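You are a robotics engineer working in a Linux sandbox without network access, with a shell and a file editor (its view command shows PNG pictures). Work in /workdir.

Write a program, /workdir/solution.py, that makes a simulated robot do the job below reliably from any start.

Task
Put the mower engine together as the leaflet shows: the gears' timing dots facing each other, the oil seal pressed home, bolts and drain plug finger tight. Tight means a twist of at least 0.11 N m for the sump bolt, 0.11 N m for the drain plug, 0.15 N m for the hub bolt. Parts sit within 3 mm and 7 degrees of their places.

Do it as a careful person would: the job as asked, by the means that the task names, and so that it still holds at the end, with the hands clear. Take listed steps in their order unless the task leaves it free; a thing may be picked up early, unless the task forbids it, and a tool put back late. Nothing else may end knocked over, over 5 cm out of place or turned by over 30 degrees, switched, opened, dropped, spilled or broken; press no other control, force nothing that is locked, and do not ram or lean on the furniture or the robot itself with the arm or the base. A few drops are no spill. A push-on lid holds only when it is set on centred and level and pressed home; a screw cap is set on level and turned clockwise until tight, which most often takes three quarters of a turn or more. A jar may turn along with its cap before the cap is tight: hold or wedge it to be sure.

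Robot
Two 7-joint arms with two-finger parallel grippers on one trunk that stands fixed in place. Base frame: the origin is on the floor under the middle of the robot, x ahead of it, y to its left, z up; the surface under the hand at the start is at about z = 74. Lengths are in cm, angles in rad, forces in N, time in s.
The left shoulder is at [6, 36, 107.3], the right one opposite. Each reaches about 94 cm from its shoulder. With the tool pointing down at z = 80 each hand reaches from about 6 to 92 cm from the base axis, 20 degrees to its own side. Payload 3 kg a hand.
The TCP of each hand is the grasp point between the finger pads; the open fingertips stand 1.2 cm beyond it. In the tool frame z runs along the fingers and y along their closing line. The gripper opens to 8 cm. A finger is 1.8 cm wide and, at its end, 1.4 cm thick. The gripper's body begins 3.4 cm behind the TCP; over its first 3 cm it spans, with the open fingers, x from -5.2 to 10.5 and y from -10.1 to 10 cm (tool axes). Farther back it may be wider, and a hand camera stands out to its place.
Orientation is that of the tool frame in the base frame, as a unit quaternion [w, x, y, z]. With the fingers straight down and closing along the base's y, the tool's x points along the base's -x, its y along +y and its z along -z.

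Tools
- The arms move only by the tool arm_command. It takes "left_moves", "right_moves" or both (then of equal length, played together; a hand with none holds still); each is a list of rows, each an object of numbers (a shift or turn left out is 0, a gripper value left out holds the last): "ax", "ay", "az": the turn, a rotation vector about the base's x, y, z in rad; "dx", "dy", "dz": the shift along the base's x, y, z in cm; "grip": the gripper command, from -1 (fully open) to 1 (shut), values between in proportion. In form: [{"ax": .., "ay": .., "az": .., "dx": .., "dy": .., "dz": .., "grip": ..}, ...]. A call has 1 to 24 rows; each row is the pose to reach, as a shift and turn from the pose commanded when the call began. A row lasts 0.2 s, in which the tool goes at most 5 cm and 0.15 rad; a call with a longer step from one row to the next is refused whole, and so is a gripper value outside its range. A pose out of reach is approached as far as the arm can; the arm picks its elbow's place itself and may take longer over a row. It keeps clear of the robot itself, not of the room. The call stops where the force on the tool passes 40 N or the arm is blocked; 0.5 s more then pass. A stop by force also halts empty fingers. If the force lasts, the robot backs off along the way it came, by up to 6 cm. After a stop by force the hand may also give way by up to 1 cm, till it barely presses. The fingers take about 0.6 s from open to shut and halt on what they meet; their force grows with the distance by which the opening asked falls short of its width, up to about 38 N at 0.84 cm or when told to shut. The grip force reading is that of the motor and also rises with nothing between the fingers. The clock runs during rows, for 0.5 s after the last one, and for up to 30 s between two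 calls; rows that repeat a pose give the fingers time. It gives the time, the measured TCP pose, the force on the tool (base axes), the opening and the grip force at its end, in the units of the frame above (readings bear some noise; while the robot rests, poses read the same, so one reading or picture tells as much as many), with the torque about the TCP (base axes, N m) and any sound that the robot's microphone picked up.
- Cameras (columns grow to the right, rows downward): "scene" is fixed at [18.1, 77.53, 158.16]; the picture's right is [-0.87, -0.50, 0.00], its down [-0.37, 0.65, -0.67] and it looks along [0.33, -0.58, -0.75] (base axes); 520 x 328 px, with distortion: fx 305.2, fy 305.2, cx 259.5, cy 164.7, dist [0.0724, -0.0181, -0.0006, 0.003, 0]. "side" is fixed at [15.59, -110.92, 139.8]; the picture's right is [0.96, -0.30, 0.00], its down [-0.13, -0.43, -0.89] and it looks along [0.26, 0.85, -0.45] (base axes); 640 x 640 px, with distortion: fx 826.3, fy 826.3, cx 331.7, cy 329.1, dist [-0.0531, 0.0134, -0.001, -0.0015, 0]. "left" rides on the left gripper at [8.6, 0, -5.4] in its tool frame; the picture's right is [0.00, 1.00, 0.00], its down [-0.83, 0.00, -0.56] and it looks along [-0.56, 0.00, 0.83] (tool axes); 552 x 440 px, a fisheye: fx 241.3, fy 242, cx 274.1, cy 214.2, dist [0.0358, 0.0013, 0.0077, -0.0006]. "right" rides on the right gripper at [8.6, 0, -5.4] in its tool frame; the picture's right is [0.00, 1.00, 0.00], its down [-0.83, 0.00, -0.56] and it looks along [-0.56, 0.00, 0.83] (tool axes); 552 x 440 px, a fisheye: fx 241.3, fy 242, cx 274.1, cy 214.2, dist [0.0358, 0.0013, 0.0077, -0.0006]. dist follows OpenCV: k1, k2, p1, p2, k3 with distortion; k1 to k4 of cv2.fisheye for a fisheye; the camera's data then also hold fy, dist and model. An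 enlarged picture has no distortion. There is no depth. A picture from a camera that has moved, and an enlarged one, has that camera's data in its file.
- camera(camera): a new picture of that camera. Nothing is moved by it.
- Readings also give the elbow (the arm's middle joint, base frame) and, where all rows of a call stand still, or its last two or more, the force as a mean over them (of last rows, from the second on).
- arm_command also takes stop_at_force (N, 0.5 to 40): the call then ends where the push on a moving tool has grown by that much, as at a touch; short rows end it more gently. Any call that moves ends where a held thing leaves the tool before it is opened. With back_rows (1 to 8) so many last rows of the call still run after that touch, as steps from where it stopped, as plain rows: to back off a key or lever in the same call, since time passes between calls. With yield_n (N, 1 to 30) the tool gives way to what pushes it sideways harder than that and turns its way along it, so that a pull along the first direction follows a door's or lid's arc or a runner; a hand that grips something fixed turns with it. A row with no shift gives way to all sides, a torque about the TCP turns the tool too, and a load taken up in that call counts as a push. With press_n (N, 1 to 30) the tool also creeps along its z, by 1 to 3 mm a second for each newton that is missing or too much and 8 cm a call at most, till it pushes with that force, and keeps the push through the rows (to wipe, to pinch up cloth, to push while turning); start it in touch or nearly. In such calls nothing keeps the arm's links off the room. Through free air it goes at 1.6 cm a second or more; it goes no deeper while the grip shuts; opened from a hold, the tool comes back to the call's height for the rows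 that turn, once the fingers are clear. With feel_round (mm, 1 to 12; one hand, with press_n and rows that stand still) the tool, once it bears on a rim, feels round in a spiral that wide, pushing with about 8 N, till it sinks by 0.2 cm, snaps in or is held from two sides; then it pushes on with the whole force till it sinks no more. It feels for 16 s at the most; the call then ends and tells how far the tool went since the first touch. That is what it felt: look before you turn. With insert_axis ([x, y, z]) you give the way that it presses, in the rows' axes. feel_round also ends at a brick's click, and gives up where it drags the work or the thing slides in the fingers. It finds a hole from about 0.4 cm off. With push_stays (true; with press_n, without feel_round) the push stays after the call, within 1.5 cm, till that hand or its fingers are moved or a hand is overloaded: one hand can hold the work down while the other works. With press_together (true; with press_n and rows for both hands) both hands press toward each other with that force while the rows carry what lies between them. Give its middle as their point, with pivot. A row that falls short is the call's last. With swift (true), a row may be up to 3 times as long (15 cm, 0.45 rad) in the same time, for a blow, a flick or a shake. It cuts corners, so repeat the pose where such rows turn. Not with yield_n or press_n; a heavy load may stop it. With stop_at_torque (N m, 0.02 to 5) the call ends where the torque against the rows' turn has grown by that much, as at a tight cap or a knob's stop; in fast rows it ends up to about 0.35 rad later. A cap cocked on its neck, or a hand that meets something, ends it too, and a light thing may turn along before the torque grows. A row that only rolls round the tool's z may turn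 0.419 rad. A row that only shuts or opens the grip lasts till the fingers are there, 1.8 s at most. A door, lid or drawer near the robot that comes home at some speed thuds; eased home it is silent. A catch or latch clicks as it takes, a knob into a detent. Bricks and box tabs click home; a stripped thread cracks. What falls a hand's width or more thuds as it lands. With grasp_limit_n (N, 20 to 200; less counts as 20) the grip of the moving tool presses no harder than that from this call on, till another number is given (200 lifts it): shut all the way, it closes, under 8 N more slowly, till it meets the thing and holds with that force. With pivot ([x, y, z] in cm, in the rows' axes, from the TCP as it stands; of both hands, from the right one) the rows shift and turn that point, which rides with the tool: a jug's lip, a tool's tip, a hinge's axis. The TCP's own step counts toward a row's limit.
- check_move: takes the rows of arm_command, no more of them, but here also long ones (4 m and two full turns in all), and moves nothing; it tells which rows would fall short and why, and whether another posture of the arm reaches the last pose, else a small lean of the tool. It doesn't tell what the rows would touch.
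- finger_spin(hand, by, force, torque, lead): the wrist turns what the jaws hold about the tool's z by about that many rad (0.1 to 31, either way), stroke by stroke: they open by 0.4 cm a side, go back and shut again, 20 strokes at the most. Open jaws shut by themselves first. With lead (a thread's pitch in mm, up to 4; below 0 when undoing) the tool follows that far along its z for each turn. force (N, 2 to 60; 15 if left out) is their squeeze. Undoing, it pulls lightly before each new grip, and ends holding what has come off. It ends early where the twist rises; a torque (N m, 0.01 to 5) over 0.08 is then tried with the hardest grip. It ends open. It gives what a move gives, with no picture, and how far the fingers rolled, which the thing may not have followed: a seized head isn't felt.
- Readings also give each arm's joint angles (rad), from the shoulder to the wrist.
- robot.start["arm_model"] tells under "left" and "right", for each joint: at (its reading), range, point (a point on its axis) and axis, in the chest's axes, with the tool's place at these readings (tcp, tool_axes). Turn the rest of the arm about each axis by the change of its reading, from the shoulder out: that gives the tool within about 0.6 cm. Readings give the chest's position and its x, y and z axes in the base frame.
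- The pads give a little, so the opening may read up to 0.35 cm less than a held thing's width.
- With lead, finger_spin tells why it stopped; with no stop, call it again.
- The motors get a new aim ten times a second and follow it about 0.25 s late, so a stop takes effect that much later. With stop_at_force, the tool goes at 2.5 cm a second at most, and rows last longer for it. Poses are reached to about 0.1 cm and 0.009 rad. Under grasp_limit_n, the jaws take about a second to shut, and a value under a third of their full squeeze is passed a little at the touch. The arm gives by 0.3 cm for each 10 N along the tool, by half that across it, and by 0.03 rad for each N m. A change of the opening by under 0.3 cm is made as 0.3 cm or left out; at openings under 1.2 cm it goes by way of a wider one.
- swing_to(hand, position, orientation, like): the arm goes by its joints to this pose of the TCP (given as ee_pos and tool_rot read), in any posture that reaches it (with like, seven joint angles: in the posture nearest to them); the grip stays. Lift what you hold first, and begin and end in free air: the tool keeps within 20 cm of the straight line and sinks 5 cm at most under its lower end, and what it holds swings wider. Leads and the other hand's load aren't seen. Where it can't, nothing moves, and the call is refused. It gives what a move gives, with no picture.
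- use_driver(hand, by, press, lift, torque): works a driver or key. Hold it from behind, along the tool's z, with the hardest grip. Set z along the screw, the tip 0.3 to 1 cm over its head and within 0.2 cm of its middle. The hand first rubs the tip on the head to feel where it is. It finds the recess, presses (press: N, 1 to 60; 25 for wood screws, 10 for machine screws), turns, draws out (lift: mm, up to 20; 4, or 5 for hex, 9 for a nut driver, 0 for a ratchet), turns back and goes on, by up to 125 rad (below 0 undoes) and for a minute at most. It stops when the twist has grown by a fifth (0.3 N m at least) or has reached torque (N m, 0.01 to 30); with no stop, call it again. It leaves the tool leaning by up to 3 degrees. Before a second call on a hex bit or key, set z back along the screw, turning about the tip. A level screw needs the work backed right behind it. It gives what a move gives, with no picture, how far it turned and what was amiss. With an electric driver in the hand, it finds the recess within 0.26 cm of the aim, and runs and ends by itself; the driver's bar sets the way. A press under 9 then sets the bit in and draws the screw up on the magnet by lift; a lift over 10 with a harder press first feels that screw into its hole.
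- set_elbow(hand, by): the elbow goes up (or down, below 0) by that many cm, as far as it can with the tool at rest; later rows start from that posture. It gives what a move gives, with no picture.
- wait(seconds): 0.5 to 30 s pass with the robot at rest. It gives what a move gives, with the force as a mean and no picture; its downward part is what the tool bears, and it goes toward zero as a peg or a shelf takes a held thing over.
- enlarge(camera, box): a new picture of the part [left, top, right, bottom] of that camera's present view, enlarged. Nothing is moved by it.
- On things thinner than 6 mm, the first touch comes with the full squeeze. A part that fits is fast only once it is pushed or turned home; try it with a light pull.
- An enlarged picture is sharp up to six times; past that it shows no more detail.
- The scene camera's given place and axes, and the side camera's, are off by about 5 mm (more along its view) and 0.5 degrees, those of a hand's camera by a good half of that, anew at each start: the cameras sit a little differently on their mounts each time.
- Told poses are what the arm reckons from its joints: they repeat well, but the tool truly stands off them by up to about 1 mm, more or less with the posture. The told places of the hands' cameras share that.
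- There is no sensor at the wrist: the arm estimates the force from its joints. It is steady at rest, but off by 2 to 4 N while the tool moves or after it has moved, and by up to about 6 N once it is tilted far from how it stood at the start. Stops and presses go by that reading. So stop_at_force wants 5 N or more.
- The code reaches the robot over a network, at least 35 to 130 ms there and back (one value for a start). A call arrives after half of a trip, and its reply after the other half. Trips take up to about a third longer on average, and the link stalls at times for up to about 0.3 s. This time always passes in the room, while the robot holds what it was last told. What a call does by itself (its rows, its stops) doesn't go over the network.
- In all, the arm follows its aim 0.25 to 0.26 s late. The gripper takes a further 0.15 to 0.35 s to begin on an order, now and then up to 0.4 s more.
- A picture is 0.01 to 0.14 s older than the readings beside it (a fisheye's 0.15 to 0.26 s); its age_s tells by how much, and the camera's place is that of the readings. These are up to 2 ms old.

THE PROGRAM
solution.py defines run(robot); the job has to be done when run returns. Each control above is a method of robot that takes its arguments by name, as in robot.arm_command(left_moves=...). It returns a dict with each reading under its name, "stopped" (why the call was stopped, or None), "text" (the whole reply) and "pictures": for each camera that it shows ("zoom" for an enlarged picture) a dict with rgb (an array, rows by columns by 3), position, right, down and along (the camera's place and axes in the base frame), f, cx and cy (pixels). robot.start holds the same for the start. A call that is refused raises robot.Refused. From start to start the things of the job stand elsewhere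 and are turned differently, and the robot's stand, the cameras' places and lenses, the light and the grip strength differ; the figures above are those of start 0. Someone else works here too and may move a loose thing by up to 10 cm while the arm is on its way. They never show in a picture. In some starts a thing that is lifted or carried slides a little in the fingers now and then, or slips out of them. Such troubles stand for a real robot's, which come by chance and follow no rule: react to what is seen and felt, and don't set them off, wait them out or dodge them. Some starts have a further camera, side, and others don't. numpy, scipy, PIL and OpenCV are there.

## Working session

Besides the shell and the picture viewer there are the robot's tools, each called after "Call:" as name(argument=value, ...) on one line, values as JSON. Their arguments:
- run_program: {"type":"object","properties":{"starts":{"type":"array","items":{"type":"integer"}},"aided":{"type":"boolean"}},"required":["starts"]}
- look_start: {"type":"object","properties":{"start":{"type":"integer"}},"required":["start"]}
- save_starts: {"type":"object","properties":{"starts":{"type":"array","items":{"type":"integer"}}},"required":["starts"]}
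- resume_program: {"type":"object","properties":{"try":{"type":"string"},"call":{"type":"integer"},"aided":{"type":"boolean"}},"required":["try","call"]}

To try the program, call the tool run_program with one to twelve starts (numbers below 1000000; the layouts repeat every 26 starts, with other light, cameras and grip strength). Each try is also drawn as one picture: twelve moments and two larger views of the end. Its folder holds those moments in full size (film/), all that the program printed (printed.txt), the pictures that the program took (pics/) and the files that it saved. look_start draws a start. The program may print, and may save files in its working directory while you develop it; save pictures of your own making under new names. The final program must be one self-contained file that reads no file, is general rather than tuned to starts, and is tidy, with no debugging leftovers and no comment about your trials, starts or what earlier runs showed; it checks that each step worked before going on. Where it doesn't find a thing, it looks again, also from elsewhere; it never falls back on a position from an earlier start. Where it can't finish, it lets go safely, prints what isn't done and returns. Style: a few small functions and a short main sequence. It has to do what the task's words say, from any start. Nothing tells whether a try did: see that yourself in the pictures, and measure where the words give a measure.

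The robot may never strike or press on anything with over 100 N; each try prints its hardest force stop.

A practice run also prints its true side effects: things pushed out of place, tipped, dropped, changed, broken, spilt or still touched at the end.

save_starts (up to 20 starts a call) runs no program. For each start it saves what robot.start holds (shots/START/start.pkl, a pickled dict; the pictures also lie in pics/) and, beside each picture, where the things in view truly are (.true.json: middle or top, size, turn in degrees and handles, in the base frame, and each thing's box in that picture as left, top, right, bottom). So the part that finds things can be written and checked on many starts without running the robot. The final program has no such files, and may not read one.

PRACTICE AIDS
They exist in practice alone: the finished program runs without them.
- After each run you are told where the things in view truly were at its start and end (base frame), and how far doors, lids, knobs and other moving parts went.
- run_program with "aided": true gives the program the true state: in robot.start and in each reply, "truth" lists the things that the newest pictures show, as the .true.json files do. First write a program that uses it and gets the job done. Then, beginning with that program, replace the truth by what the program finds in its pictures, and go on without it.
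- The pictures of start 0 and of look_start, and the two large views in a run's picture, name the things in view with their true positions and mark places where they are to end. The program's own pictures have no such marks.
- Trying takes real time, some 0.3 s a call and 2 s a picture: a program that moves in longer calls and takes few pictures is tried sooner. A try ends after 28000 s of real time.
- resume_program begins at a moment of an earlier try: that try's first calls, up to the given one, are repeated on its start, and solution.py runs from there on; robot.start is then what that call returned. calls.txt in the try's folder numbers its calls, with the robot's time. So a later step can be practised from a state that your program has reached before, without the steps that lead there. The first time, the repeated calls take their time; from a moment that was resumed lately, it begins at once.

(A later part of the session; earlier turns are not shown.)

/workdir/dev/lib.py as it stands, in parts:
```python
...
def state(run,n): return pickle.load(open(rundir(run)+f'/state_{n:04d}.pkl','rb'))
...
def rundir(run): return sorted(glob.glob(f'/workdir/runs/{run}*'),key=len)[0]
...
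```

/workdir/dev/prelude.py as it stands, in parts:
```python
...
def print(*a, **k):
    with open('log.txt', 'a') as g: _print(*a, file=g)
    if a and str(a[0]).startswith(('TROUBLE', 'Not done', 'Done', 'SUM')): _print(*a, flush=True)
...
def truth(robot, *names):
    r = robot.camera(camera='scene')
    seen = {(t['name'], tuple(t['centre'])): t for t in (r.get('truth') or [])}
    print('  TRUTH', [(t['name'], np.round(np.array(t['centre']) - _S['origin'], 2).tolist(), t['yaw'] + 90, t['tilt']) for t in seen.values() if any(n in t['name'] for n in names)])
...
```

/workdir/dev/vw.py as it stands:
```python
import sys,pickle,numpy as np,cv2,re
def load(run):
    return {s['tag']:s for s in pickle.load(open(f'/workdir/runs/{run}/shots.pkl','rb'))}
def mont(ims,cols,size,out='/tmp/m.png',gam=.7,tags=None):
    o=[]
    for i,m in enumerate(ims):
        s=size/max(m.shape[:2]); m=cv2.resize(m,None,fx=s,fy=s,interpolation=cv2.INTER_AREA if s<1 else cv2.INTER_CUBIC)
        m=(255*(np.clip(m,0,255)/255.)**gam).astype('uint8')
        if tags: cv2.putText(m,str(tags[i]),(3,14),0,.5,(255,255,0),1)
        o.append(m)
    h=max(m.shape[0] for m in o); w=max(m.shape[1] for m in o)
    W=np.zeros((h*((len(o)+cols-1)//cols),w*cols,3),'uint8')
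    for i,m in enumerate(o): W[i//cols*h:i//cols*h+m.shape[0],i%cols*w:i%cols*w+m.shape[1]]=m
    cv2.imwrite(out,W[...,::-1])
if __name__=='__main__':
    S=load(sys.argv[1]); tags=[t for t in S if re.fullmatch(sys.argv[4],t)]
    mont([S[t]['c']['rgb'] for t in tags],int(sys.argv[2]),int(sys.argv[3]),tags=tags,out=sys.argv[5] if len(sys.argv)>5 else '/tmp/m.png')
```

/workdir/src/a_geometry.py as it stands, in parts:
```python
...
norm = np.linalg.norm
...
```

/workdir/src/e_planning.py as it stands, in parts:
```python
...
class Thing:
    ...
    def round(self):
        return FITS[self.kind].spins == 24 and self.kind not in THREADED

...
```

```bash
cd /workdir; dev/lg 045_start32 464 494 '.' 200 | grep -v "^ fit.*case"; grep -h "GAUGE dowel" runs/045_start*/log.txt | tr '\n' ';'; dev/lg 045_start31 0 900 'Trouble|approach.*spool|_spool|STOCK' 200 | head -20
```

```text
 464 t1094 arm_c l 4x[0.0,0.0,-1.2] {'saf': 10.0} -> [-0.81,10.89,11.43] side 105 tilt 0.2 F[-0.8,0.2,-0.3] o0.89 g30.6 w1
 fit_0465_118_dowel share 0.94 at [-0.847 11.094 8.861] yaw -44.8 axis [-0. 0.002 1. ] moved [-0.047 0.152 0.091]
 fit_0465_119_dowel share 0.94 at [-0.847 11.091 8.85 ] yaw -44.8 axis [ 0.003 -0.004 1. ] moved [-0.047 0.148 0.079] turned [0.332 0.195 0.001]
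 fit_0465_120_dowel share 0.94 at [-0.86 11.137 8.9 ] yaw -44.8 axis [-0.003 0.006 1. ] moved [ 0.078 -0.027 -0.02 ] turned [-0.22 -0.163 -0. ]
 468 t1097 arm_c l 3x[-0.04,-0.03,-0.46] -> [-0.77,10.91,11.0] side 105 tilt 0.2 F[-0.5,0.2,-0.3] o0.89 g29.6 w1
 469 t1099 arm_c l 9x[0.0,0.0,-1.6] {'saf': 10} -> [-0.81,10.89,10.5] side 105 tilt 0.2 F[-0.3,0.2,-0.2] o0.89 g30.1 w2 stopped in row 6 (left hand): TOUCH
 470 t1101 arm_c l 7x[-0.06,-0.02,-1.11] {'saf': 10} -> [-0.85,10.85,10.31] side 105 tilt 0.2 F[-0.4,-0.7,-4.5] o0.89 g30.2 w2 stopped in row 4 (left hand): TOUCH
 471 t1102 arm_c l 6x[-0.02,0.02,-0.92] {'saf': 10} -> [-0.81,10.86,10.2] side 105 tilt 0.2 F[-1.1,0.0,-1.9] o0.89 g30.6 w2 stopped in row 5 (left hand): TOUCH
 472 t1104 arm_c l 6x[-0.06,0.01,-0.81] {'saf': 10} -> [-0.8,10.87,10.12] side 105 tilt 0.2 F[-0.3,-0.1,-1.6] o0.89 g29.9 w2 stopped in row 4 (left hand): TOUCH
 473 t1107 arm_c l 12x[0.0,0.0,0.0] {'press_n': 25,'yield_n': 2,'insert_axis': [0,0,-1]} -> [-0.81,10.79,9.29] side 106 tilt 0.7 F[-1.9,0.7,25.1] o0.93 g30.0 w4
 474 t1109 arm_c l 5x[0.0,0.0,0.0] {'press_n': 2,'yield_n': 2,'insert_axis': [0,0,-1]} -> [-0.82,10.78,9.29] side 106 tilt 0.5 F[0.8,-0.3,3.3] o0.93 g29.8 w2
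 475 t1111 arm_c l 2x[0.0,0.0,0.0] g1.8 -> [-0.81,10.82,9.29] side 106 tilt 0.6 F[1.8,-0.1,4.0] o1.78 g0.0 w1
 476 t1114 arm_c l 8x[0.01,0.04,2.5] -> [-0.92,10.89,11.66] side 106 tilt 0.5 F[0.2,0.7,-0.5] o1.81 g0.0 w2
>> gauge 476 t1114 dowel@[-0.9,11.0,8.0] 1.50
 fit_0478_123_dowel share 0.86 at [-0.916 11.031 7.076] yaw 0.2 moved [ 0.013 -0.038 -0.046]
GAUGE dowel 0.25 z 7.05 share 0.86
>> push 478 t1114 dowel@[-0.9,11.0,8.3] 
 479 t1118 arm_c l 10x[0.0,0.0,22.43] -> [-0.94,10.93,33.95] side 106 tilt 0.5 F[1.5,1.3,0.4] o1.81 g0.1 w2
 480 t1120 swing l -> [-0.85,10.92,34.12] side 100 tilt 0.2 F[1.7,1.3,0.8] o1.81 g0.0 dq 0.01 w1
 481 t1122 arm_c l 7x[0.0,0.0,-18.65] g2.0 -> [-0.85,10.98,15.44] side 100 tilt 0.3 F[0.7,0.8,0.3] o2.11 g0.0 w1
 484 t1124 arm_c l 2x[0.0,0.0,0.0] g0.0 -> [-0.85,10.98,15.47] side 100 tilt 0.3 F[0.8,0.8,0.2] o0.0 g22.6 w1
 485 t1130 arm_c l 23x[-0.02,0.04,-5.06] {'saf': 10} -> [-0.82,10.96,10.66] side 100 tilt 0.1 F[-0.7,-1.1,4.4] o0.0 g22.6 w3
 486 t1133 arm_c l 12x[0.0,0.0,0.0] {'press_n': 15,'yield_n': 2,'insert_axis': [0,0,-1]} -> [-0.82,10.99,10.48] side 100 tilt 0.3 F[-0.3,0.7,14.4] o0.0 g22.7 w3
 487 t1136 arm_c l 12x[0.0,0.0,0.0] {'press_n': 30,'yield_n': 2,'insert_axis': [0,0,-1]} -> [-0.83,11.04,10.47] side 100 tilt 1.0 F[-1.5,0.8,29.9] o0.0 g22.6 w3
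 488 t1138 arm_c l 6x[0.0,0.0,0.0] -> [-0.82,11.05,10.46] side 100 tilt 1.0 F[-1.5,0.8,29.7] o0.0 g22.5 w2
 489 t1140 arm_c l 5x[0.0,0.0,0.0] {'press_n': 2,'yield_n': 2,'insert_axis': [0,0,-1]} -> [-0.97,11.14,10.51] side 100 tilt 0.2 F[2.2,-2.1,2.4] o0.0 g22.8 w2
 490 t1143 arm_c l 10x[0.0,0.0,5.0] -> [-1.1,11.15,15.27] side 100 tilt 0.2 F[1.4,0.5,0.2] o0.0 g22.7 w2
 491 t1144 arm_c l 2x[0.0,0.0,0.0] g6.0 -> [-1.1,11.15,15.26] side 100 tilt 0.2 F[1.4,0.5,0.2] o6.03 g0.0 w1
>> gauge 491 t1144 dowel@[-0.9,11.0,8.3] 1.50
 fit_0493_126_dowel share 0.82 at [-0.985 11.131 6.882] yaw 0.2 moved [ 0.01 0.003 -0.081]
GAUGE dowel -0.18 z 6.87 share 0.82
 TRUTH [('dowel pin',[-0.88,11.03,8.03],-17.0,2),('dowel pin',[-1.68,-34.57,1.23],98.0,0)]
CHECKPOINT 494 {'after': ['dowel']}
>> install 494 t1144 dowel
>> approach 494 t1144 dowel@[-1.7,-34.5,1.1] right cost 2.3 w1 o1.9 to [-1.9,-6.3,6.8]/0
GAUGE dowel 0.12 z 6.92 share 0.89;GAUGE dowel -0.12 z 6.80 share 0.78;GAUGE dowel 0.09 z 6.89 share 0.80;GAUGE dowel -0.15 z 6.74 share 0.72;GAUGE dowel 0.37 z 7.17 share 0.79;GAUGE dowel -0.29 z 6.88 share 0.75;GAUGE dowel 0.02 z 6.82 share 0.91;GAUGE dowel -0.02 z 6.78 share 0.82;GAUGE dowel 0.23 z 7.03 share 0.86;GAUGE dowel -0.21 z 6.82 share 0.83;GAUGE dowel 0.25 z 7.05 share 0.86;GAUGE dowel -0.18 z 6.87 share 0.82;GAUGE dowel 0.08 z 6.88 share 0.81;GAUGE dowel -0.11 z 6.78 share 0.85;STOCK ['leaflet@[27.0,0.5,13.0]','gasket@[9.9,-29.1,1.1]','cover@[-3.5,25.9,2.7]','camshaft@[32.2,39.4,4.0]','hub@[21.2,22.6,1.7]','pulley@[11.6,24.8,0.9]','crank gear@[-14.4,6.3,1.1]','washer@[-13.5,
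>> approach 264 t560 spool@[13.0,3.1,0.7] left cost 6.1 wNone o1.75 to [24.0,-34.0,0.0]/0
 fit_0285_080_spool share 0.58 at [ 23.839 -34.059 1.858] yaw -180.0 axis [ 0. -0.002 1. ] moved [-0.049 0.026 -0.102]
 fit_0285_081_spool share 0.74 at [ 23.736 -34.066 1.772] yaw -180.0 axis [ 0.144 -0.003 0.99 ] moved [-0.152 0.019 -0.188] turned [ 0.038 8.253 -0.003]
 fit_0285_082_spool share 0.96 at [ 23.709 -34.067 1.843] yaw -180.0 axis [0.272 0.001 0.962] moved [ 0.08 -0.05 0.069] turned [ 0.35 -1.413 0.001]
 fit_0290_083_spool share 0.96 at [ 24.035 -34.117 -0.013] yaw 180.0 moved [ 0.044 0.089 -0.013]
 fit_0290_084_spool share 0.96 at [ 24.033 -34.117 -0.02 ] yaw 180.0 moved [-0.001 -0. -0.007]
>> approach 290 t619 spool@[24.0,-34.1,0.7] right cost 2.5 w1.3 o2.2 to [-5.0,4.0,9.0]/0
 fit_0297_085_spool share 0.93 at [ 24.043 -34.104 0.023] yaw 180.0 moved [0.01 0.014 0.044]
 fit_0300_086_spool share 0.50 at [ 24.037 -34.113 0.046] yaw 180.0 moved [-0.006 0.02 0.023]
Trouble: the spool is not where it was.
STOCK ['leaflet@[26.5,-0.0,13.0]','gasket@[9.7,-29.0,1.3]','cover@[-3.5,25.9,2.6]','hub@[21.2,22.7,1.6]','pulley@[11.5,24.8,0.9]','seal@[20.9,-5.6,0.5]','drain plug@[-6.0,-37.3,4.6]','sump bolt@[-11.4
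>> approach 343 t750 spool@[16.8,-36.9,0.8] right cost 2.7 w1.3 o2.2 to [-5.0,4.0,9.0]/0
 fit_0348_088_spool share 0.94 at [ 16.889 -36.948 0.06 ] yaw -56.6 axis [ 0. -0. 1.] moved [ 0.058 -0.052 -0.006]
 fit_0351_089_spool share 0.94 at [ 16.896 -36.942 0.049] yaw -56.6 axis [ 0. -0. 1.] moved [ 0.007 0.005 -0.011]
 fit_0366_090_spool share 0.93 at [-5.079 4.15 10.817] yaw 60.1 axis [0.005 0. 1. ] moved [-0.014 0.059 -0.032]
 fit_0366_091_spool share 0.94 at [-5.09 4.166 10.822] yaw 60.1 axis [ 0.014 -0.014 1. ] moved [-0.025 0.075 -0.027] turned [ 0.817 0.504 -0.004]
 fit_0374_094_spool share 0.89 at [-5.033 4.034 9.153] yaw -0.0 moved [-0.003 -0.032 0.036]
```

```bash
cd /workdir; cat > dev/trk.py <<'EOF'
"""trk RUN name: where things of that name were over the calls"""
from lib import *
run,name=sys.argv[1:3]; B=state(run,min(int(p[-8:-4]) for p in glob.glob(rundir(run)+'/state_*')))['bench'][:3,3]; seen=[]
with open(rundir(run)+'/truth.pkl','rb') as f:
    while True:
        try: n,T=pickle.load(f)
        except EOFError: break
        for t in T:
            c=np.array(t['centre'])-B
            if name in t['name'] and not any(norm(c-o)<.04 for o in seen[-6:]): seen.append(c); print(n,c.round(2),t['tilt'],end=' | ')
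EOF
dev/r dev/trk.py 045_start32 dowel | tr '|' '\n' | grep " 1[01]\.[0-9]* *[78]\." | tr '\n' '|'; echo; dev/lg 045_start32 900 942 '.' 190 | grep -v "^ fit.*case" | tail -32
```

```text
 477 [-0.88 10.93  8.23] 3 | 492 [-0.88 11.03  8.03] 2 | 707 [-0.88 11.03  8.03] 2 | 942 [-0.88 11.03  8.03] 2 | 1004 [-0.88 11.03  8.33] 4 |
 914 t2259 swing r -> [-37.98,-54.9,38.0] side 180 tilt 0.3 F[-1.7,-0.4,-0.5] o1.63 g0.1 dq 0.03 w3
 915 t2262 swing l -> [-9.39,34.99,34.02] side -170 tilt 49.9 F[3.0,2.1,-2.6] o7.99 g0.1 dq 0.01 w2
 916 t2264 arm_c l 2x[0.0,0.0,0.0] g8.0 -> [-9.38,35.03,34.03] side -170 tilt 49.9 F[3.0,1.6,-1.9] o7.99 g0.1 w1
 918 t2266 arm_c l 7x[0.01,0.01,-18.05] -> [-9.36,35.02,16.0] side -170 tilt 49.9 F[2.6,2.3,-1.4] o7.99 g0.0 w2
 fit_0919_225_cover share 0.87 at [-9.72 35.115 0.056] yaw -34.7 moved [-0.051 0.003 0.064] turned [0. 0. 0.084]
 920 t2268 arm_c l 4x[0.07,-0.02,-4.95] -> [-9.38,35.01,11.03] side -170 tilt 49.9 F[0.7,2.5,-1.8] o7.99 g0.1 w1
 921 t2270 arm_c l 5x[0.0,0.0,-2.48] {'saf': 10.0} -> [-9.34,35.02,8.58] side -170 tilt 49.9 F[1.0,2.9,-0.7] o7.99 g0.0 w2
 fit_0922_226_cover share 0.84 at [-9.714 35.11 0.038] yaw -34.7 moved [ 0.007 -0.005 -0.018] turned [0. 0. 0.012]
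>> pick 922 t2270 cover@[-9.7,35.1,2.7] left cost 4.1 w4.36 o5.260000000000001 to [0.0,0.0,8.1]/0
 923 t2273 arm_c l 2x[0.0,0.0,0.0] g5.3 -> [-9.34,35.02,8.59] side -170 tilt 49.9 F[1.2,2.9,-0.8] o5.29 g0.1 w1
 924 t2276 arm_c l 10x[-0.0,0.01,-3.51] {'saf': 10.0} -> [-9.33,35.01,5.07] side -170 tilt 49.9 F[1.5,3.6,-1.7] o5.29 g0.0 w2
 925 t2277 arm_c l 2x[0.0,0.0,0.0] g0.0 {'grasp_limit_n': 200} -> [-9.33,35.01,5.07] side -170 tilt 49.9 F[1.6,3.6,-1.7] o4.37 g29.7 w5
>> insert 925 t2277 left cost 4.1 w4.36 o5.260000000000001 to [0.0,0.0,8.1]/0
 926 t2280 arm_c l 6x[0.0,0.0,3.9] -> [-9.32,35.04,8.92] side -170 tilt 49.9 F[2.1,2.5,-6.6] o4.37 g30.3 w6
 927 t2282 swing l -> [-5.43,28.53,9.29] side -161 tilt 46.0 F[0.6,1.9,-6.1] o4.37 g29.8 dq 0.01 w2
 928 t2284 swing l -> [-2.43,21.94,16.59] side -154 tilt 44.0 F[1.7,1.8,-6.4] o4.37 g30.1 dq 0.02 w3
 929 t2285 swing l -> [-0.29,14.9,25.44] side -147 tilt 44.4 F[1.2,2.5,-6.0] o4.37 g30.2 dq 0.03 w2
 930 t2286 swing l -> [0.71,7.49,25.39] side -141 tilt 45.8 F[2.1,2.1,-6.0] o4.37 g29.7 dq 0.03 w2
 931 t2288 swing l -> [0.26,0.14,25.39] side -135 tilt 49.6 F[2.5,2.3,-7.6] o4.33 g29.2 dq 0.02 w3
 932 t2291 arm_c l 5x[0.0,0.0,-2.99] {'saf': 10.0} -> [0.34,0.18,22.4] side -134 tilt 49.9 F[1.3,2.0,-6.5] o4.33 g29.4 w4
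 fit_0933_227_cover share 0.32 at [-0.026 0.095 17.497] yaw 1.0 axis [ 0.002 -0.002 1. ] moved [-0.024 -0.002 0.028] turned [ 0.001 -0.001 0.576]
 fit_0933_228_cover share 0.81 at [-0.483 -0.613 17.243] yaw 4.1 axis [0.114 0.133 0.985] moved [-0.481 -0.71 -0.226] turned [-7.474 6.764 4.212]
 936 t2294 arm_c l 4x[-0.09,-0.0,-0.15,0.13,-0.12,-0.07] -> [0.26,0.19,22.28] side -138 tilt 39.7 F[0.9,1.5,-6.3] o4.33 g29.2 w3
 937 t2299 arm_c l 24x[0.0,0.0,-5.43] {'saf': 10} -> [0.29,0.21,16.82] side -138 tilt 39.7 F[1.0,1.2,-5.7] o4.29 g28.6 w9
 938 t2303 arm_c l 16x[0.0,0.0,-3.45] {'saf': 10} -> [0.25,0.16,13.46] side -138 tilt 39.7 F[1.9,-2.7,-3.5] o4.33 g29.4 w36
 939 t2306 arm_c l 2x[0.0,0.0,0.0] g5.2 -> [0.26,0.04,13.5] side -138 tilt 39.7 F[0.5,0.8,-1.8] o5.11 g0.1 w37
 940 t2309 arm_c l 8x[0.02,-0.05,2.61] -> [0.17,0.09,15.99] side -138 tilt 39.7 F[1.9,1.8,-1.6] o5.11 g0.1 w2
>> gauge 940 t2309 cover@[0.0,0.0,10.8] 1.50
 fit_0942_231_cover share 0.80 at [0.009 0.05 8.185] yaw 0.2 moved [-0.014 -0.05 -0.017] turned [0. 0. 0.041]
GAUGE cover 0.08 z 8.20 share 0.80
 TRUTH [('sump cover',[-1.58,2.33,10.83],0.0,0)]
CHECKPOINT 943 {'after': ['cover']}
```

```bash
cd /workdir; dev/lg 045_start32 943 1005 '^ [0-9]|GAUGE|TRUTH|>> insert' 170 | awk 'NR>12' | grep -v swing | cut -c1-175; dev/r dev/trk.py 045_start32 cover | tr '|' '\n' | tail -4;  for s in 27 29 31; do dev/r dev/trk.py 045_start$s dowel | tr '|' '\n' | grep " [78]\.[0-9 ]*\]" | tail -5| tr '\n' '|'; echo; done
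```

```text
 962 t2357 arm_c l 4x[0.0,0.0,-1.05] {'saf': 10.0} -> [-8.54,-5.53,15.03] side 45 tilt 68.6 F[0.5,3.0,1.3] o0.67 g29.5 w2
 966 t2360 arm_c l 3x[-0.13,-0.01,-0.2] -> [-8.64,-5.55,14.79] side 45 tilt 68.6 F[0.6,3.1,1.0] o0.67 g29.6 w2
 967 t2363 arm_c l 11x[0.0,0.0,-2.05] {'saf': 10} -> [-8.63,-5.54,12.79] side 45 tilt 68.6 F[0.2,1.4,1.3] o0.67 g30.6 w4
 968 t2364 arm_c l 2x[0.0,0.0,0.0] g2.5 -> [-8.63,-5.54,12.8] side 45 tilt 68.6 F[0.2,1.4,1.5] o2.44 g0.0 w3
 969 t2367 arm_c l 8x[0.05,-0.0,2.53] -> [-8.62,-5.54,15.29] side 45 tilt 68.6 F[1.1,1.9,1.4] o2.44 g0.1 w2
GAUGE sump bolt -0.14 z 7.58 share 0.79
 TRUTH [('sump gasket',[-1.58,2.33,8.13],0.0,0),('sump cover',[-1.58,2.33,10.83],0.0,0),('sump bolt',[-0.68,-43.57,0.63],-36.0,83),('sump bolt',[-10.08,-32.77,0.63],-88.0
 973 t2374 arm_c l 9x[0.0,0.0,18.78] -> [-8.59,-5.53,34.03] side 45 tilt 68.5 F[1.0,1.1,1.4] o2.44 g0.0 w4
 976 t2384 arm_c r 2x[0.0,0.0,0.0] g8.0 -> [-0.38,-43.63,33.96] side -6 tilt 15.1 F[-0.6,-0.2,-1.4] o7.99 g0.1 w1
 978 t2387 arm_c r 8x[0.02,0.01,-21.53] -> [-0.37,-43.62,12.47] side -6 tilt 15.1 F[-1.0,-0.4,-0.1] o7.99 g0.1 w2
 980 t2389 arm_c r 3x[-0.01,0.07,-1.46,-0.0,-0.0,0.01] -> [-0.4,-43.52,11.04] side -6 tilt 15.1 F[-0.9,0.3,0.3] o7.99 g0.0 w1
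 981 t2393 arm_c r 9x[0.0,0.0,-6.03] {'saf': 10.0} -> [-0.41,-43.55,5.03] side -6 tilt 15.1 F[-1.2,-0.2,-0.5] o7.99 g0.0 w2
 983 t2397 arm_c r 2x[0.0,0.0,0.0] g1.7 -> [-0.42,-43.55,5.03] side -6 tilt 15.1 F[-1.2,-0.3,-0.7] o1.7 g0.0 w3
 984 t2400 arm_c r 9x[0.02,-0.02,-3.46] {'saf': 10.0} -> [-0.36,-43.56,1.54] side -6 tilt 15.1 F[-1.2,0.6,0.2] o1.7 g0.0 w2
 985 t2401 arm_c r 2x[0.0,0.0,0.0] g0.0 {'grasp_limit_n': 200} -> [-0.37,-43.57,1.55] side -6 tilt 15.1 F[-1.1,0.9,0.2] o0.67 g30.0 w1
>> insert 985 t2401 right cost 2.6 w0.769999991707599 o1.669999991707599 to [4.3,-4.8,9.5]/0
 986 t2404 arm_c r 9x[0.0,0.0,6.4] -> [-0.36,-43.56,7.9] side -6 tilt 15.1 F[-0.5,0.0,-0.8] o0.67 g30.1 w3
 996 t2421 arm_c r 4x[0.0,0.0,-1.02] {'saf': 10.0} -> [4.63,-5.53,14.97] side 120 tilt 68.3 F[-0.4,-0.9,-1.8] o0.63 g30.2 w2
 1000 t2424 arm_c r 3x[0.03,0.03,-0.35] -> [4.71,-5.57,14.6] side 120 tilt 68.3 F[-0.6,-0.8,-0.8] o0.63 g30.2 w2
 1001 t2427 arm_c r 11x[0.0,0.0,-2.04] {'saf': 10} -> [4.69,-5.54,12.57] side 120 tilt 68.3 F[0.4,-1.2,-1.1] o0.63 g29.6 w4
 1002 t2429 arm_c r 2x[0.0,0.0,0.0] g2.5 -> [4.69,-5.54,12.58] side 120 tilt 68.3 F[0.2,-1.2,-1.1] o2.44 g0.0 w7
 1003 t2431 arm_c r 8x[-0.02,-0.03,2.54] -> [4.71,-5.57,15.1] side 120 tilt 68.3 F[-1.0,-0.8,-1.1] o2.44 g0.1 w2
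GAUGE sump bolt -0.15 z 7.57 share 0.81
 TRUTH [('sump gasket',[-1.68,2.33,8.13],0.0,0),('sump cover',[-1.58,2.33,10.83],0.0,0),('sump bolt',[4.32,-4.87,10.33],163.0,0),('sump bolt',[-10.08,-32.77,0.63],-88.0,8
1 [-9.68 37.83  2.63] 0 
 933 [-1.98  1.93 19.73] 10 
 941 [-1.58  2.33 10.83] 0 
  398 [-1.97 -6.33  8.02] 0 | 574 [-1.97 -6.33  8.02] 2 | 610 [-0.97 11.07  8.02] 179 |
 323 [-0.81 10.93  8.21] 3 | 338 [-0.81 11.03  8.01] 2 | 371 [-1.81 -6.37  8.01] 2 |
 405 [-2.   -6.39  8.05] 0 | 439 [-0.9  11.01  8.15] 2 | 454 [-0.9  11.01  8.05] 0 |
```

```bash
cd /workdir; ls -l --time-style=full-iso runs/045_start*/log.txt runs/045_start27/start.pkl runs/043_start*/log.txt runs/043_start5/start.pkl| awk '{print $7,$9}' | cut -c1-8,19-; for s in 27 29 31 32; do grep -oE " w[0-9]+" runs/045_start$s/log.txt | tr -dc '0-9\n' | awk '{s+=$1} END{print s,NR}'; done; for s in 5 9; do awk '/^>> (install|tighten|press_seal)/{k=$2" "$5" "$6; sub(/@.*/,"",k)} match($0,/ w[0-9]+/){t[k]+=substr($0,RSTART+2,RLENGTH-2)} END{for(k in t) printf "%s:%d ",k,t[k]; print ""}' runs/043_start$s/log.txt; done
```

```text
00:08:43 runs/043_start0/log.txt
00:09:50 runs/043_start12/log.txt
01:12:16 runs/043_start5/log.txt
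23:54:02 runs/043_start5/start.pkl
02:12:41 runs/043_start9/log.txt
04:01:20 runs/045_start26/log.txt
04:49:26 runs/045_start27/log.txt
04:00:31 runs/045_start27/start.pkl
04:01:38 runs/045_start28/log.txt
04:44:05 runs/045_start29/log.txt
04:01:32 runs/045_start30/log.txt
04:40:46 runs/045_start31/log.txt
05:17:28 runs/045_start32/log.txt
04:01:20 runs/045_start33/log.txt
04:04:55 runs/045_start34/log.txt
04:01:15 runs/045_start35/log.txt
04:01:19 runs/045_start36/log.txt
04:01:36 runs/045_start37/log.txt
1654 851
1529 725
1299 672
2580 1279
install dowel :6 install spool :3 install pulley :12 install gasket :0 install hub bolt:3 install seal :0 install strainer :6 install sump bolt:6 install cover :12 install hub :15 install crank gear:12 install drain plug:3 install washer :9 install governor gear:3 install camshaft :3 
install dowel :6 install spool :3 install pulley :12 install gasket :0 install hub bolt:3 install seal :0 install strainer :6 install sump bolt:6 install cover :12 install hub :15 install crank gear:9 install drain plug:3 install washer :9 install governor gear:3 install camshaft :3 
```

```bash
cd /workdir && wc -l src/*.py && cat src/a_geometry.py src/b_models.py
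```

```text
   267 src/a_geometry.py
    81 src/b_models.py
   199 src/c_vision.py
   200 src/d_arms.py
   459 src/e_planning.py
   206 src/f_handling.py
   126 src/g_survey.py
   356 src/h_recognise.py
   293 src/i_steps.py
    35 src/z_main.py
  2222 total
"""Assemble the mower engine in the order of its leaflet.

Every part is a small model made of upright prisms. The models are fitted to the edges in the hand
cameras' pictures, and the same prisms keep the hands clear of the bench. Lengths are in cm.
"""
import collections
import contextlib
import functools
import itertools
import math

import cv2
import numpy as np
from scipy.spatial.transform import Rotation

inv = np.linalg.inv
norm = np.linalg.norm
rad = math.radians
X, Y, Z = np.eye(3)
LEANS = np.linspace(0, math.pi, 361)


# ------------------------------------------------------------------------------------- geometry

def turn(vector):
    return Rotation.from_rotvec(vector).as_matrix()


def pose(place=(0, 0, 0), axes=np.eye(3)):
    frame = np.eye(4)
    frame[:3, :3], frame[:3, 3] = axes, place
    return frame


def flat(x, y, z=0., yaw=0.):
    return pose((x, y, z), turn(yaw * Z))


def shifted(frame, shift):
    return pose(frame[:3, 3] + shift, frame[:3, :3])


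def turned(frame, vector, centre):
    """The frame turned by a rotation vector about a point."""
    rotation = turn(vector)
    return pose(centre + rotation @ (frame[:3, 3] - centre), rotation @ frame[:3, :3])


def carry(frame, points):
    return np.asarray(points) @ frame[:3, :3].T + frame[:3, 3]


def rotation_between(start, end):
    return Rotation.from_matrix(end[:3, :3] @ start[:3, :3].T).as_rotvec()


def heading(vector):
    return math.atan2(vector[1], vector[0])


def wrap(angle, period=2 * math.pi):
    return (angle + period / 2) % period - period / 2


def unit(vectors):
    return vectors / (norm(vectors, axis=-1, keepdims=True) + 1e-12)


def tilt_of(frame):
    return math.acos(np.clip(frame[2, 2], -1, 1))


def laid(frame):
    """The frame of a tilted thing, rolled so that its y axis is level."""
    return flat(*frame[:3, 3], heading(frame[:3, 2])) @ pose(axes=turn(tilt_of(frame) * Y))


def grid(*ranges):
    return np.array(list(itertools.product(*ranges)), float)


def hull(circles, steps):
    angles = (np.arange(steps) + .5) * 2 * math.pi / steps
    ring = np.c_[np.cos(angles), np.sin(angles)]
    points = (circles[:, None, :2] + circles[:, None, 2:] * ring).reshape(-1, 2)
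    return cv2.convexHull(points.astype('f4'))[:, 0].astype(float)


class Prism:
    """An upright solid over the hull of circles (x, y, r); hollow, if it has a wall. seen names its clear edges."""

    def __init__(self, circles, low, high, wall=None, seen='top bottom side'):
        self.circles = np.array(circles, float).reshape(-1, 3)
        self.low, self.high, self.wall, self.seen = low, high, wall, seen
        corners = hull(self.circles, 24)
        sides = np.roll(corners, -1, 0) - corners
        self.normals = unit(np.c_[sides[:, 1], -sides[:, 0]])
        self.offsets = (self.circles[:, :2] @ self.normals.T + self.circles[:, 2:]).max(0)
        self.planes = np.r_[np.c_[self.normals, 0 * self.offsets, self.offsets], [(*Z, high), (*-Z, -low)]].T
        self.middle = (corners.min(0) + corners.max(0)) / 2
        self.radius = norm(corners - self.middle, axis=1).max()

    def shows(self, edge, all_round):
        return edge in self.seen or all_round and self.seen

    def beside(self, points):
        """Level distance from the outer outline."""
        if len(self.circles) == 1:
            return norm(points[..., :2] - self.circles[0, :2], axis=-1) - self.circles[0, 2]
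        return (points[..., :2] @ self.normals.T - self.offsets).max(-1)

    def gap(self, points):
        """Level distance from the material."""
        side = self.beside(points)
        return np.maximum(side, -side - self.wall) if self.wall else side

    def distance(self, points):
        side = self.gap(points)
        end = np.maximum(points[..., 2] - self.high, self.low - points[..., 2])
        return np.hypot(np.maximum(side, 0), np.maximum(end, 0)) + np.minimum(np.maximum(side, end), 0)

    def hides(self, points, eye, skin=.025):
        ray = eye - points
        room, rate = self.planes[3] - skin - points @ self.planes[:3], ray @ self.planes[:3] + 1e-12
        enter = np.where(rate < 0, room / rate, 0).max(1, initial=0)
        leave = np.where(rate > 0, room / rate, 1).min(1, initial=1)
        hidden = enter < leave
        if self.wall:
            ends = points + np.stack([enter, leave])[..., None] * ray
            hidden &= self.beside(ends).max(0) > skin - self.wall
        return hidden

    def outlines(self, spacing):
        """Points along the outer and the inner outline, with normals that point into the air."""
        for inset, sign in ((0, 1), (self.wall, -1))[:2 if self.wall else 1]:
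            corners = hull(self.circles - [0, 0, inset], 96)
            corners = np.r_[corners, corners[:1]]
            length = np.r_[0, np.cumsum(norm(np.diff(corners, axis=0), axis=1))]
            count = max(16, int(length[-1] / spacing))
            at = (np.arange(count) + .5) * length[-1] / count
            point, ahead, behind = (np.c_[np.interp(at + d, length, corners[:, 0]),
                                          np.interp(at + d, length, corners[:, 1]), 0 * at] for d in (0, .02, -.02))
            yield point, sign * np.cross(unit(ahead - behind), Z)


class Gear(Prism):
    """A toothed disc; flank lists (radius, half width) from a tooth's root to its tip."""

    def __init__(self, count, first, flank, low, high):
        super().__init__([(0, 0, flank[-1][0] - .1)], low, high, seen='top')
        self.count, self.first, self.flank, self.radius = count, first, np.array(flank), flank[-1][0]

    def outlines(self, spacing):
        side = np.c_[self.flank, 0 * self.flank[:, 0]]
        side = np.r_[side * [1, -1, 1], side[::-1]]
        point, normal = (side[1:] + side[:-1]) / 2, np.cross(unit(side[1:] - side[:-1]), Z)
        turns = turn((self.first + np.arange(self.count) * 2 * math.pi / self.count)[:, None] * Z)
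        yield (point @ turns.mT).reshape(-1, 3), (normal @ turns.mT).reshape(-1, 3)


def disc(radius, low, high, bore=0, at=(0, 0), **options):
    return Prism([(*at, radius)], low, high, radius - bore if bore else None, **options)


def box(x0, x1, y0, y1, low, high, **options):
    return Prism([(x, y, 0) for x in (x0, x1) for y in (y0, y1)], low, high, **options)


def hexagon(width, low, high, at=(0, 0), **options):
    corners = [(at[0] + width / 3 ** .5 * math.sin(a), at[1] + width / 3 ** .5 * math.cos(a), 0)
               for a in np.arange(6) * math.pi / 3]
    return Prism(corners, low, high, **options)


class Model:
    """A union of prisms, with the edges that a camera can see on it."""

    def __init__(self, prisms, spacing=.15):
        self.prisms, self.spacing = prisms, spacing
        self.height = max(prism.high for prism in prisms)
        self.radius = max(norm(prism.middle) + prism.radius for prism in prisms)
        self.balls = np.array([(*prism.middle, (prism.low + prism.high) / 2,
                                math.hypot(prism.radius, (prism.high - prism.low) / 2)) for prism in prisms])

    def distance(self, points):
        return np.min([prism.distance(points) for prism in self.prisms], 0)

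    def bare(self, points, owner):
        return np.all([(prism is owner) | (prism.distance(points) > 0) for prism in self.prisms], 0)

    def hides(self, points, eye):
        hidden = np.zeros(len(points), bool)
        if len(points):
            start = points.mean(0)
            ray, off = eye - start, self.balls[:, :3] - start
            gaps = norm(off - np.outer(np.clip(off @ ray / (ray @ ray), 0, 1), ray), axis=1) - self.balls[:, 3]
            for k in np.flatnonzero(gaps < norm(points - start, axis=1).max()):
                hidden |= self.prisms[k].hides(points, eye)
        return hidden

    @functools.cache
    def creases(self, all_round):
        found = [np.zeros((0, 6))]
        for prism in self.prisms:
            for point, normal in prism.outlines(self.spacing):
                for name, z, inward in (('top', prism.high, -Z), ('bottom', prism.low, Z)):
                    if prism.shows(name, all_round):
                        edge = point + z * Z
                        bare = self.bare(edge + .03 * (normal + inward), prism)
                        found.append(np.c_[edge, np.cross(Z, normal)][bare])
        return np.concatenate(found)

    def edges(self, eye):
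        """Rows of (point, tangent) that are visible from eye; more kinds of edge show from the side and from below."""
        all_round = bool(self.radius < 5 and eye[2] - self.height / 2 < .35 * norm(eye))
        found = [self.creases(all_round)]
        for prism in self.prisms:
            x, y, radius = prism.circles[0]
            away = math.hypot(eye[0] - x, eye[1] - y)
            if prism.shows('side', all_round) and len(prism.circles) == 1 and away > 1.5 * radius:
                heights = np.arange(prism.low + self.spacing / 2, prism.high, self.spacing)
                for sign in (-1, 1):
                    angle = heading((eye[0] - x, eye[1] - y)) + sign * math.acos(radius / away)
                    normal = np.array([math.cos(angle), math.sin(angle), 0])
                    edge = np.array([x, y, 0]) + radius * normal + heights[:, None] * Z
                    found.append(np.c_[edge, np.tile(Z, (len(edge), 1))][self.bare(edge + .03 * normal, prism)])
        found = np.concatenate(found)
        return found[~self.hides(found[:, :3], eye)]

    def balance(self):
        """For a round thing that touches a floor at each of the LEANS: how high its origin and its weight are."""
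        profile = np.array([(z, prism.radius) for prism in self.prisms for z in (prism.low, prism.high)])
        spine = np.arange(.02, self.height, .04)
        weight = np.max([prism.radius ** 2 * (prism.low < spine) * (spine < prism.high) for prism in self.prisms], 0)
        heights = (np.outer(np.sin(LEANS), profile[:, 1]) - np.outer(np.cos(LEANS), profile[:, 0])).max(1)
        return heights, heights + np.cos(LEANS) * np.average(spine, weights=weight)

    def tipped(self, tilt):
        """The pose in which a round thing touches a floor, with its axis tilted towards x."""
        return pose(np.interp(tilt, LEANS, self.balance[0]) * Z, turn(tilt * Y))

    def settled(self, tilt):
        """The tilt at which a round thing comes to rest when it is let go at this one."""
        k = abs(LEANS - tilt).argmin()
        while k != (lower := max(0, k - 1) + self.balance[1][max(0, k - 1):k + 2].argmin()):
            k = lower
        return LEANS[k]

    def rests(self):
        """The tilts at which the thing can rest on a floor."""
        return [0.] if self.radius > 5 else sorted({self.settled(tilt) for tilt in LEANS[::20]})

    @functools.cache
    def skin(self, spacing):
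        """Points spread over the outer surface."""
        found = []
        for prism in self.prisms:
            rim = next(prism.outlines(spacing))[0]
            rim = np.r_[rim, np.c_[prism.circles[:, :2], 0 * prism.circles[:, 2]]]
            heights = np.linspace(prism.low, prism.high, 2 + int((prism.high - prism.low) / spacing))
            found += [rim + z * Z for z in heights]
            axis = np.arange(-prism.radius, prism.radius, spacing)
            lid = np.array([(*(prism.middle + (x, y)), 0) for x in axis for y in axis])
            found += [lid[prism.beside(lid) < 0] + z * Z for z in (prism.low, prism.high)]
        return np.concatenate(found)


# --------------------------------------------------------------------------------------- models
# The bench frame has its origin on the bench top under the crankshaft; the cylinder points along x.

BOLT_HOLES = [(-8.03, -4.90), (4.50, 8.965), (4.29, -4.81), (-6.30, 7.866)]
DOWEL_HOLES = [(-1.924, -6.307), (-.872, 11.05)]
CAM, GOVERNOR, STRAINER, DRAIN = (0, 5.4), (-5.01, 4.04), (-5.39, -2.40), (-2.98, 5.79)
ENGINE_MIDDLE = (-1, 2, 8)


def wall(grown=0.):
    return [(*at, radius + grown) for at, radius in
            (((0, 0), 5.79), (CAM, 5.08), (GOVERNOR, 3.18), (STRAINER, 2.98))]


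def ears(holes, radius, high, bore):
    return [disc(radius, 0, high, bore, at, seen='top') for at in holes]


PLATE = box(-10.18, 8.37, -8.38, 12.77, 0, .6, seen='')
CRANK = [disc(1.25, 7, 13.9, seen='side'), disc(1.1, 13.9, 18., seen='side'), disc(.96, 18., 18.15, .61, seen='top')]
CASE = Model([Prism(wall(), 0, 8, .78, seen='top'), *ears(BOLT_HOLES, .985, 8, .435), *ears(DOWEL_HOLES, .985, 8, .53),
              *CRANK, PLATE, disc(4, 0, 6.25, seen=''), disc(1.5, 0, 7, seen=''),
              disc(1.44, 0, 7.22, 1.17, STRAINER, seen='top'), disc(.8, 0, 7, at=GOVERNOR, seen=''),
              disc(.35, 7, 10, at=GOVERNOR, seen='side'),
              box(5.6, 8.5, -3, 3, 0, 7, seen=''), box(8.3, 12.15, -3.9, 3.9, 0, 7.6, seen=''),
              *(disc(.55, 0, 1.1, at=(x, y), seen='') for x in (-9.48, 7.67) for y in (-7.68, 12.07))], .25)
RACKS = Model([box(-7.7, -4.2, -39.2, -19.4, 0, 4.75), box(-15.2, -11.7, -35.4, -27.3, 0, 1.35),
               box(-1.15, 2.2, -16.15, -12.45, 0, 3.), box(7, 10.6, 29.4, 33, 0, 2.1),
               box(4.8, 5.9, -36.8, -16.8, 0, 1.2), box(11.1, 12.2, -36.8, -16.8, 0, 1.2),
               box(5.9, 11.1, -27.6, -26, 0, .4), disc(1.7, 0, 1.4, at=(-13.5, -21.3)),
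               disc(1.2, 0, 2.2, at=(-13.5, -21.3))], .4)


def flange_bolt(tip, radius, length, flange, head, top):
    return Model([disc(tip, 0, .24, seen='bottom'), disc(radius, .24, length, seen='side bottom'),
                  disc(flange, length, length + .18, seen='top bottom'),
                  hexagon(head, length + .18, top, seen='top')], .08)


MODELS = {
    'crank gear': Model([Gear(18, rad(10), [(1.577, .164), (1.8, .134), (1.98, .06)], 0, 1.2),
                         disc(1.554, 1.2, 2.19, 1.267, seen='top side')]),
    'camshaft': Model([disc(.55, 0, .15, seen=''), disc(.7, .15, 1.6, seen='bottom'), disc(1.3, 1.6, 4.7, seen=''),
                       Gear(36, rad(5), [(3.33, .174), (3.6, .132), (3.767, .048)], 4.7, 5.8),
                       disc(.72, 5.8, 7.85, seen='top side'), disc(.525, 7.85, 8, seen='top')], .1),
    'strainer': Model([disc(.92, 0, .08, seen=''), disc(1, .08, 2.92), disc(.92, 2.92, 3, seen='top')], .1),
    'governor gear': Model([Gear(16, 0, [(1.377, .152), (1.6, .119), (1.773, .057)], 0, 1.17),
                            disc(.796, 1.17, 2.05, .374)], .1),
    'washer': Model([disc(1.9, 0, .3, 1.28)]),
    'spool': Model([disc(1, 0, .23), disc(.65, .23, 1.31), disc(.55, 1.31, 1.41, seen='top')], .1),
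    'dowel': Model([disc(.35, 0, .15, seen=''), disc(.5, .15, 2.25), disc(.35, 2.25, 2.4, seen='top')], .08),
    'gasket': Model([Prism(wall(.04), 0, .12, .87, seen='top'), *ears(BOLT_HOLES, 1.02, .12, .43),
                     *ears(DOWEL_HOLES, 1.02, .12, .5)], .25),
    'cover': Model([Prism(wall(-.4), 0, 2.96, seen='top'), Prism(wall(), 0, 1.06, seen=''),
                    *ears(BOLT_HOLES, .985, 2.96, .453), *ears(DOWEL_HOLES, .985, 1.06, .537),
                    disc(2.18, 2.96, 5.28, 1.77, seen='top side'), disc(1.9, 2.96, 4.65, 1.27, seen='top'),
                    disc(1.08, 2.96, 3.46, .65, DRAIN, seen='top')], .2),
    'sump bolt': flange_bolt(.26, .385, 4.2, .84, 1.25, 5.19),
    'drain plug': Model([disc(.6, 0, 1.2, seen='side bottom'), disc(1.14, 1.2, 1.37, seen='top bottom'),
                         hexagon(1.68, 1.37, 2.15, seen='top')], .1),
    'seal': Model([disc(1.69, 0, .76, 1.275)]),
    'pulley': Model([disc(2.4, 0, .15, 1.125, seen='bottom'), disc(1.6, .15, 1.65, 1.125, seen=''),
                     disc(2.4, 1.65, 1.8, 1.125, seen='top')]),
    'hub': Model([disc(1.6, 0, 2.45, 1.125, seen='bottom side'), disc(2.6, 2.45, 3.12, .53),
                  disc(2.52, 3.12, 3.2, .62, seen='top')]),
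    'hub bolt': flange_bolt(.33, .47, 2.38, 1.1, 1.62, 3.38),
}

HAND_BODY = [box(-2.1, 2.1, -10.1, 10.1, -5, -3.4), box(-2.6, 2.6, -10.1, 10.1, -7, -5),
             box(-3.15, 3.15, -10.1, 10.1, -10.5, -7), box(-5.25, -2, -1.7, 1.7, -8.2, -4.4)]
HAND_REAR = [box(8.3, 10.9, -1.3, 1.3, -6, -4.8), box(7.5, 10.9, -1.3, 1.3, -8.4, -6), box(3, 7.5, -.8, .8, -9.8, -7.),
             disc(4.4, -16, -10.5), box(-3, 3, -8.5, -2, -14.5, -10.7)]
BODY_SKIN = Model(HAND_BODY + HAND_REAR).skin(.9)


def fingers(opening):
    steps = ((0, 1.4, -.6, 1.2), (.3, 2.1, -1.5, -.6), (.8, 2.7, -3.4, -1.5))
    return [box(-.9, .9, side * (opening / 2 + inner), side * (opening / 2 + outer), low, high)
            for side in (-1, 1) for inner, outer, low, high in steps]
```

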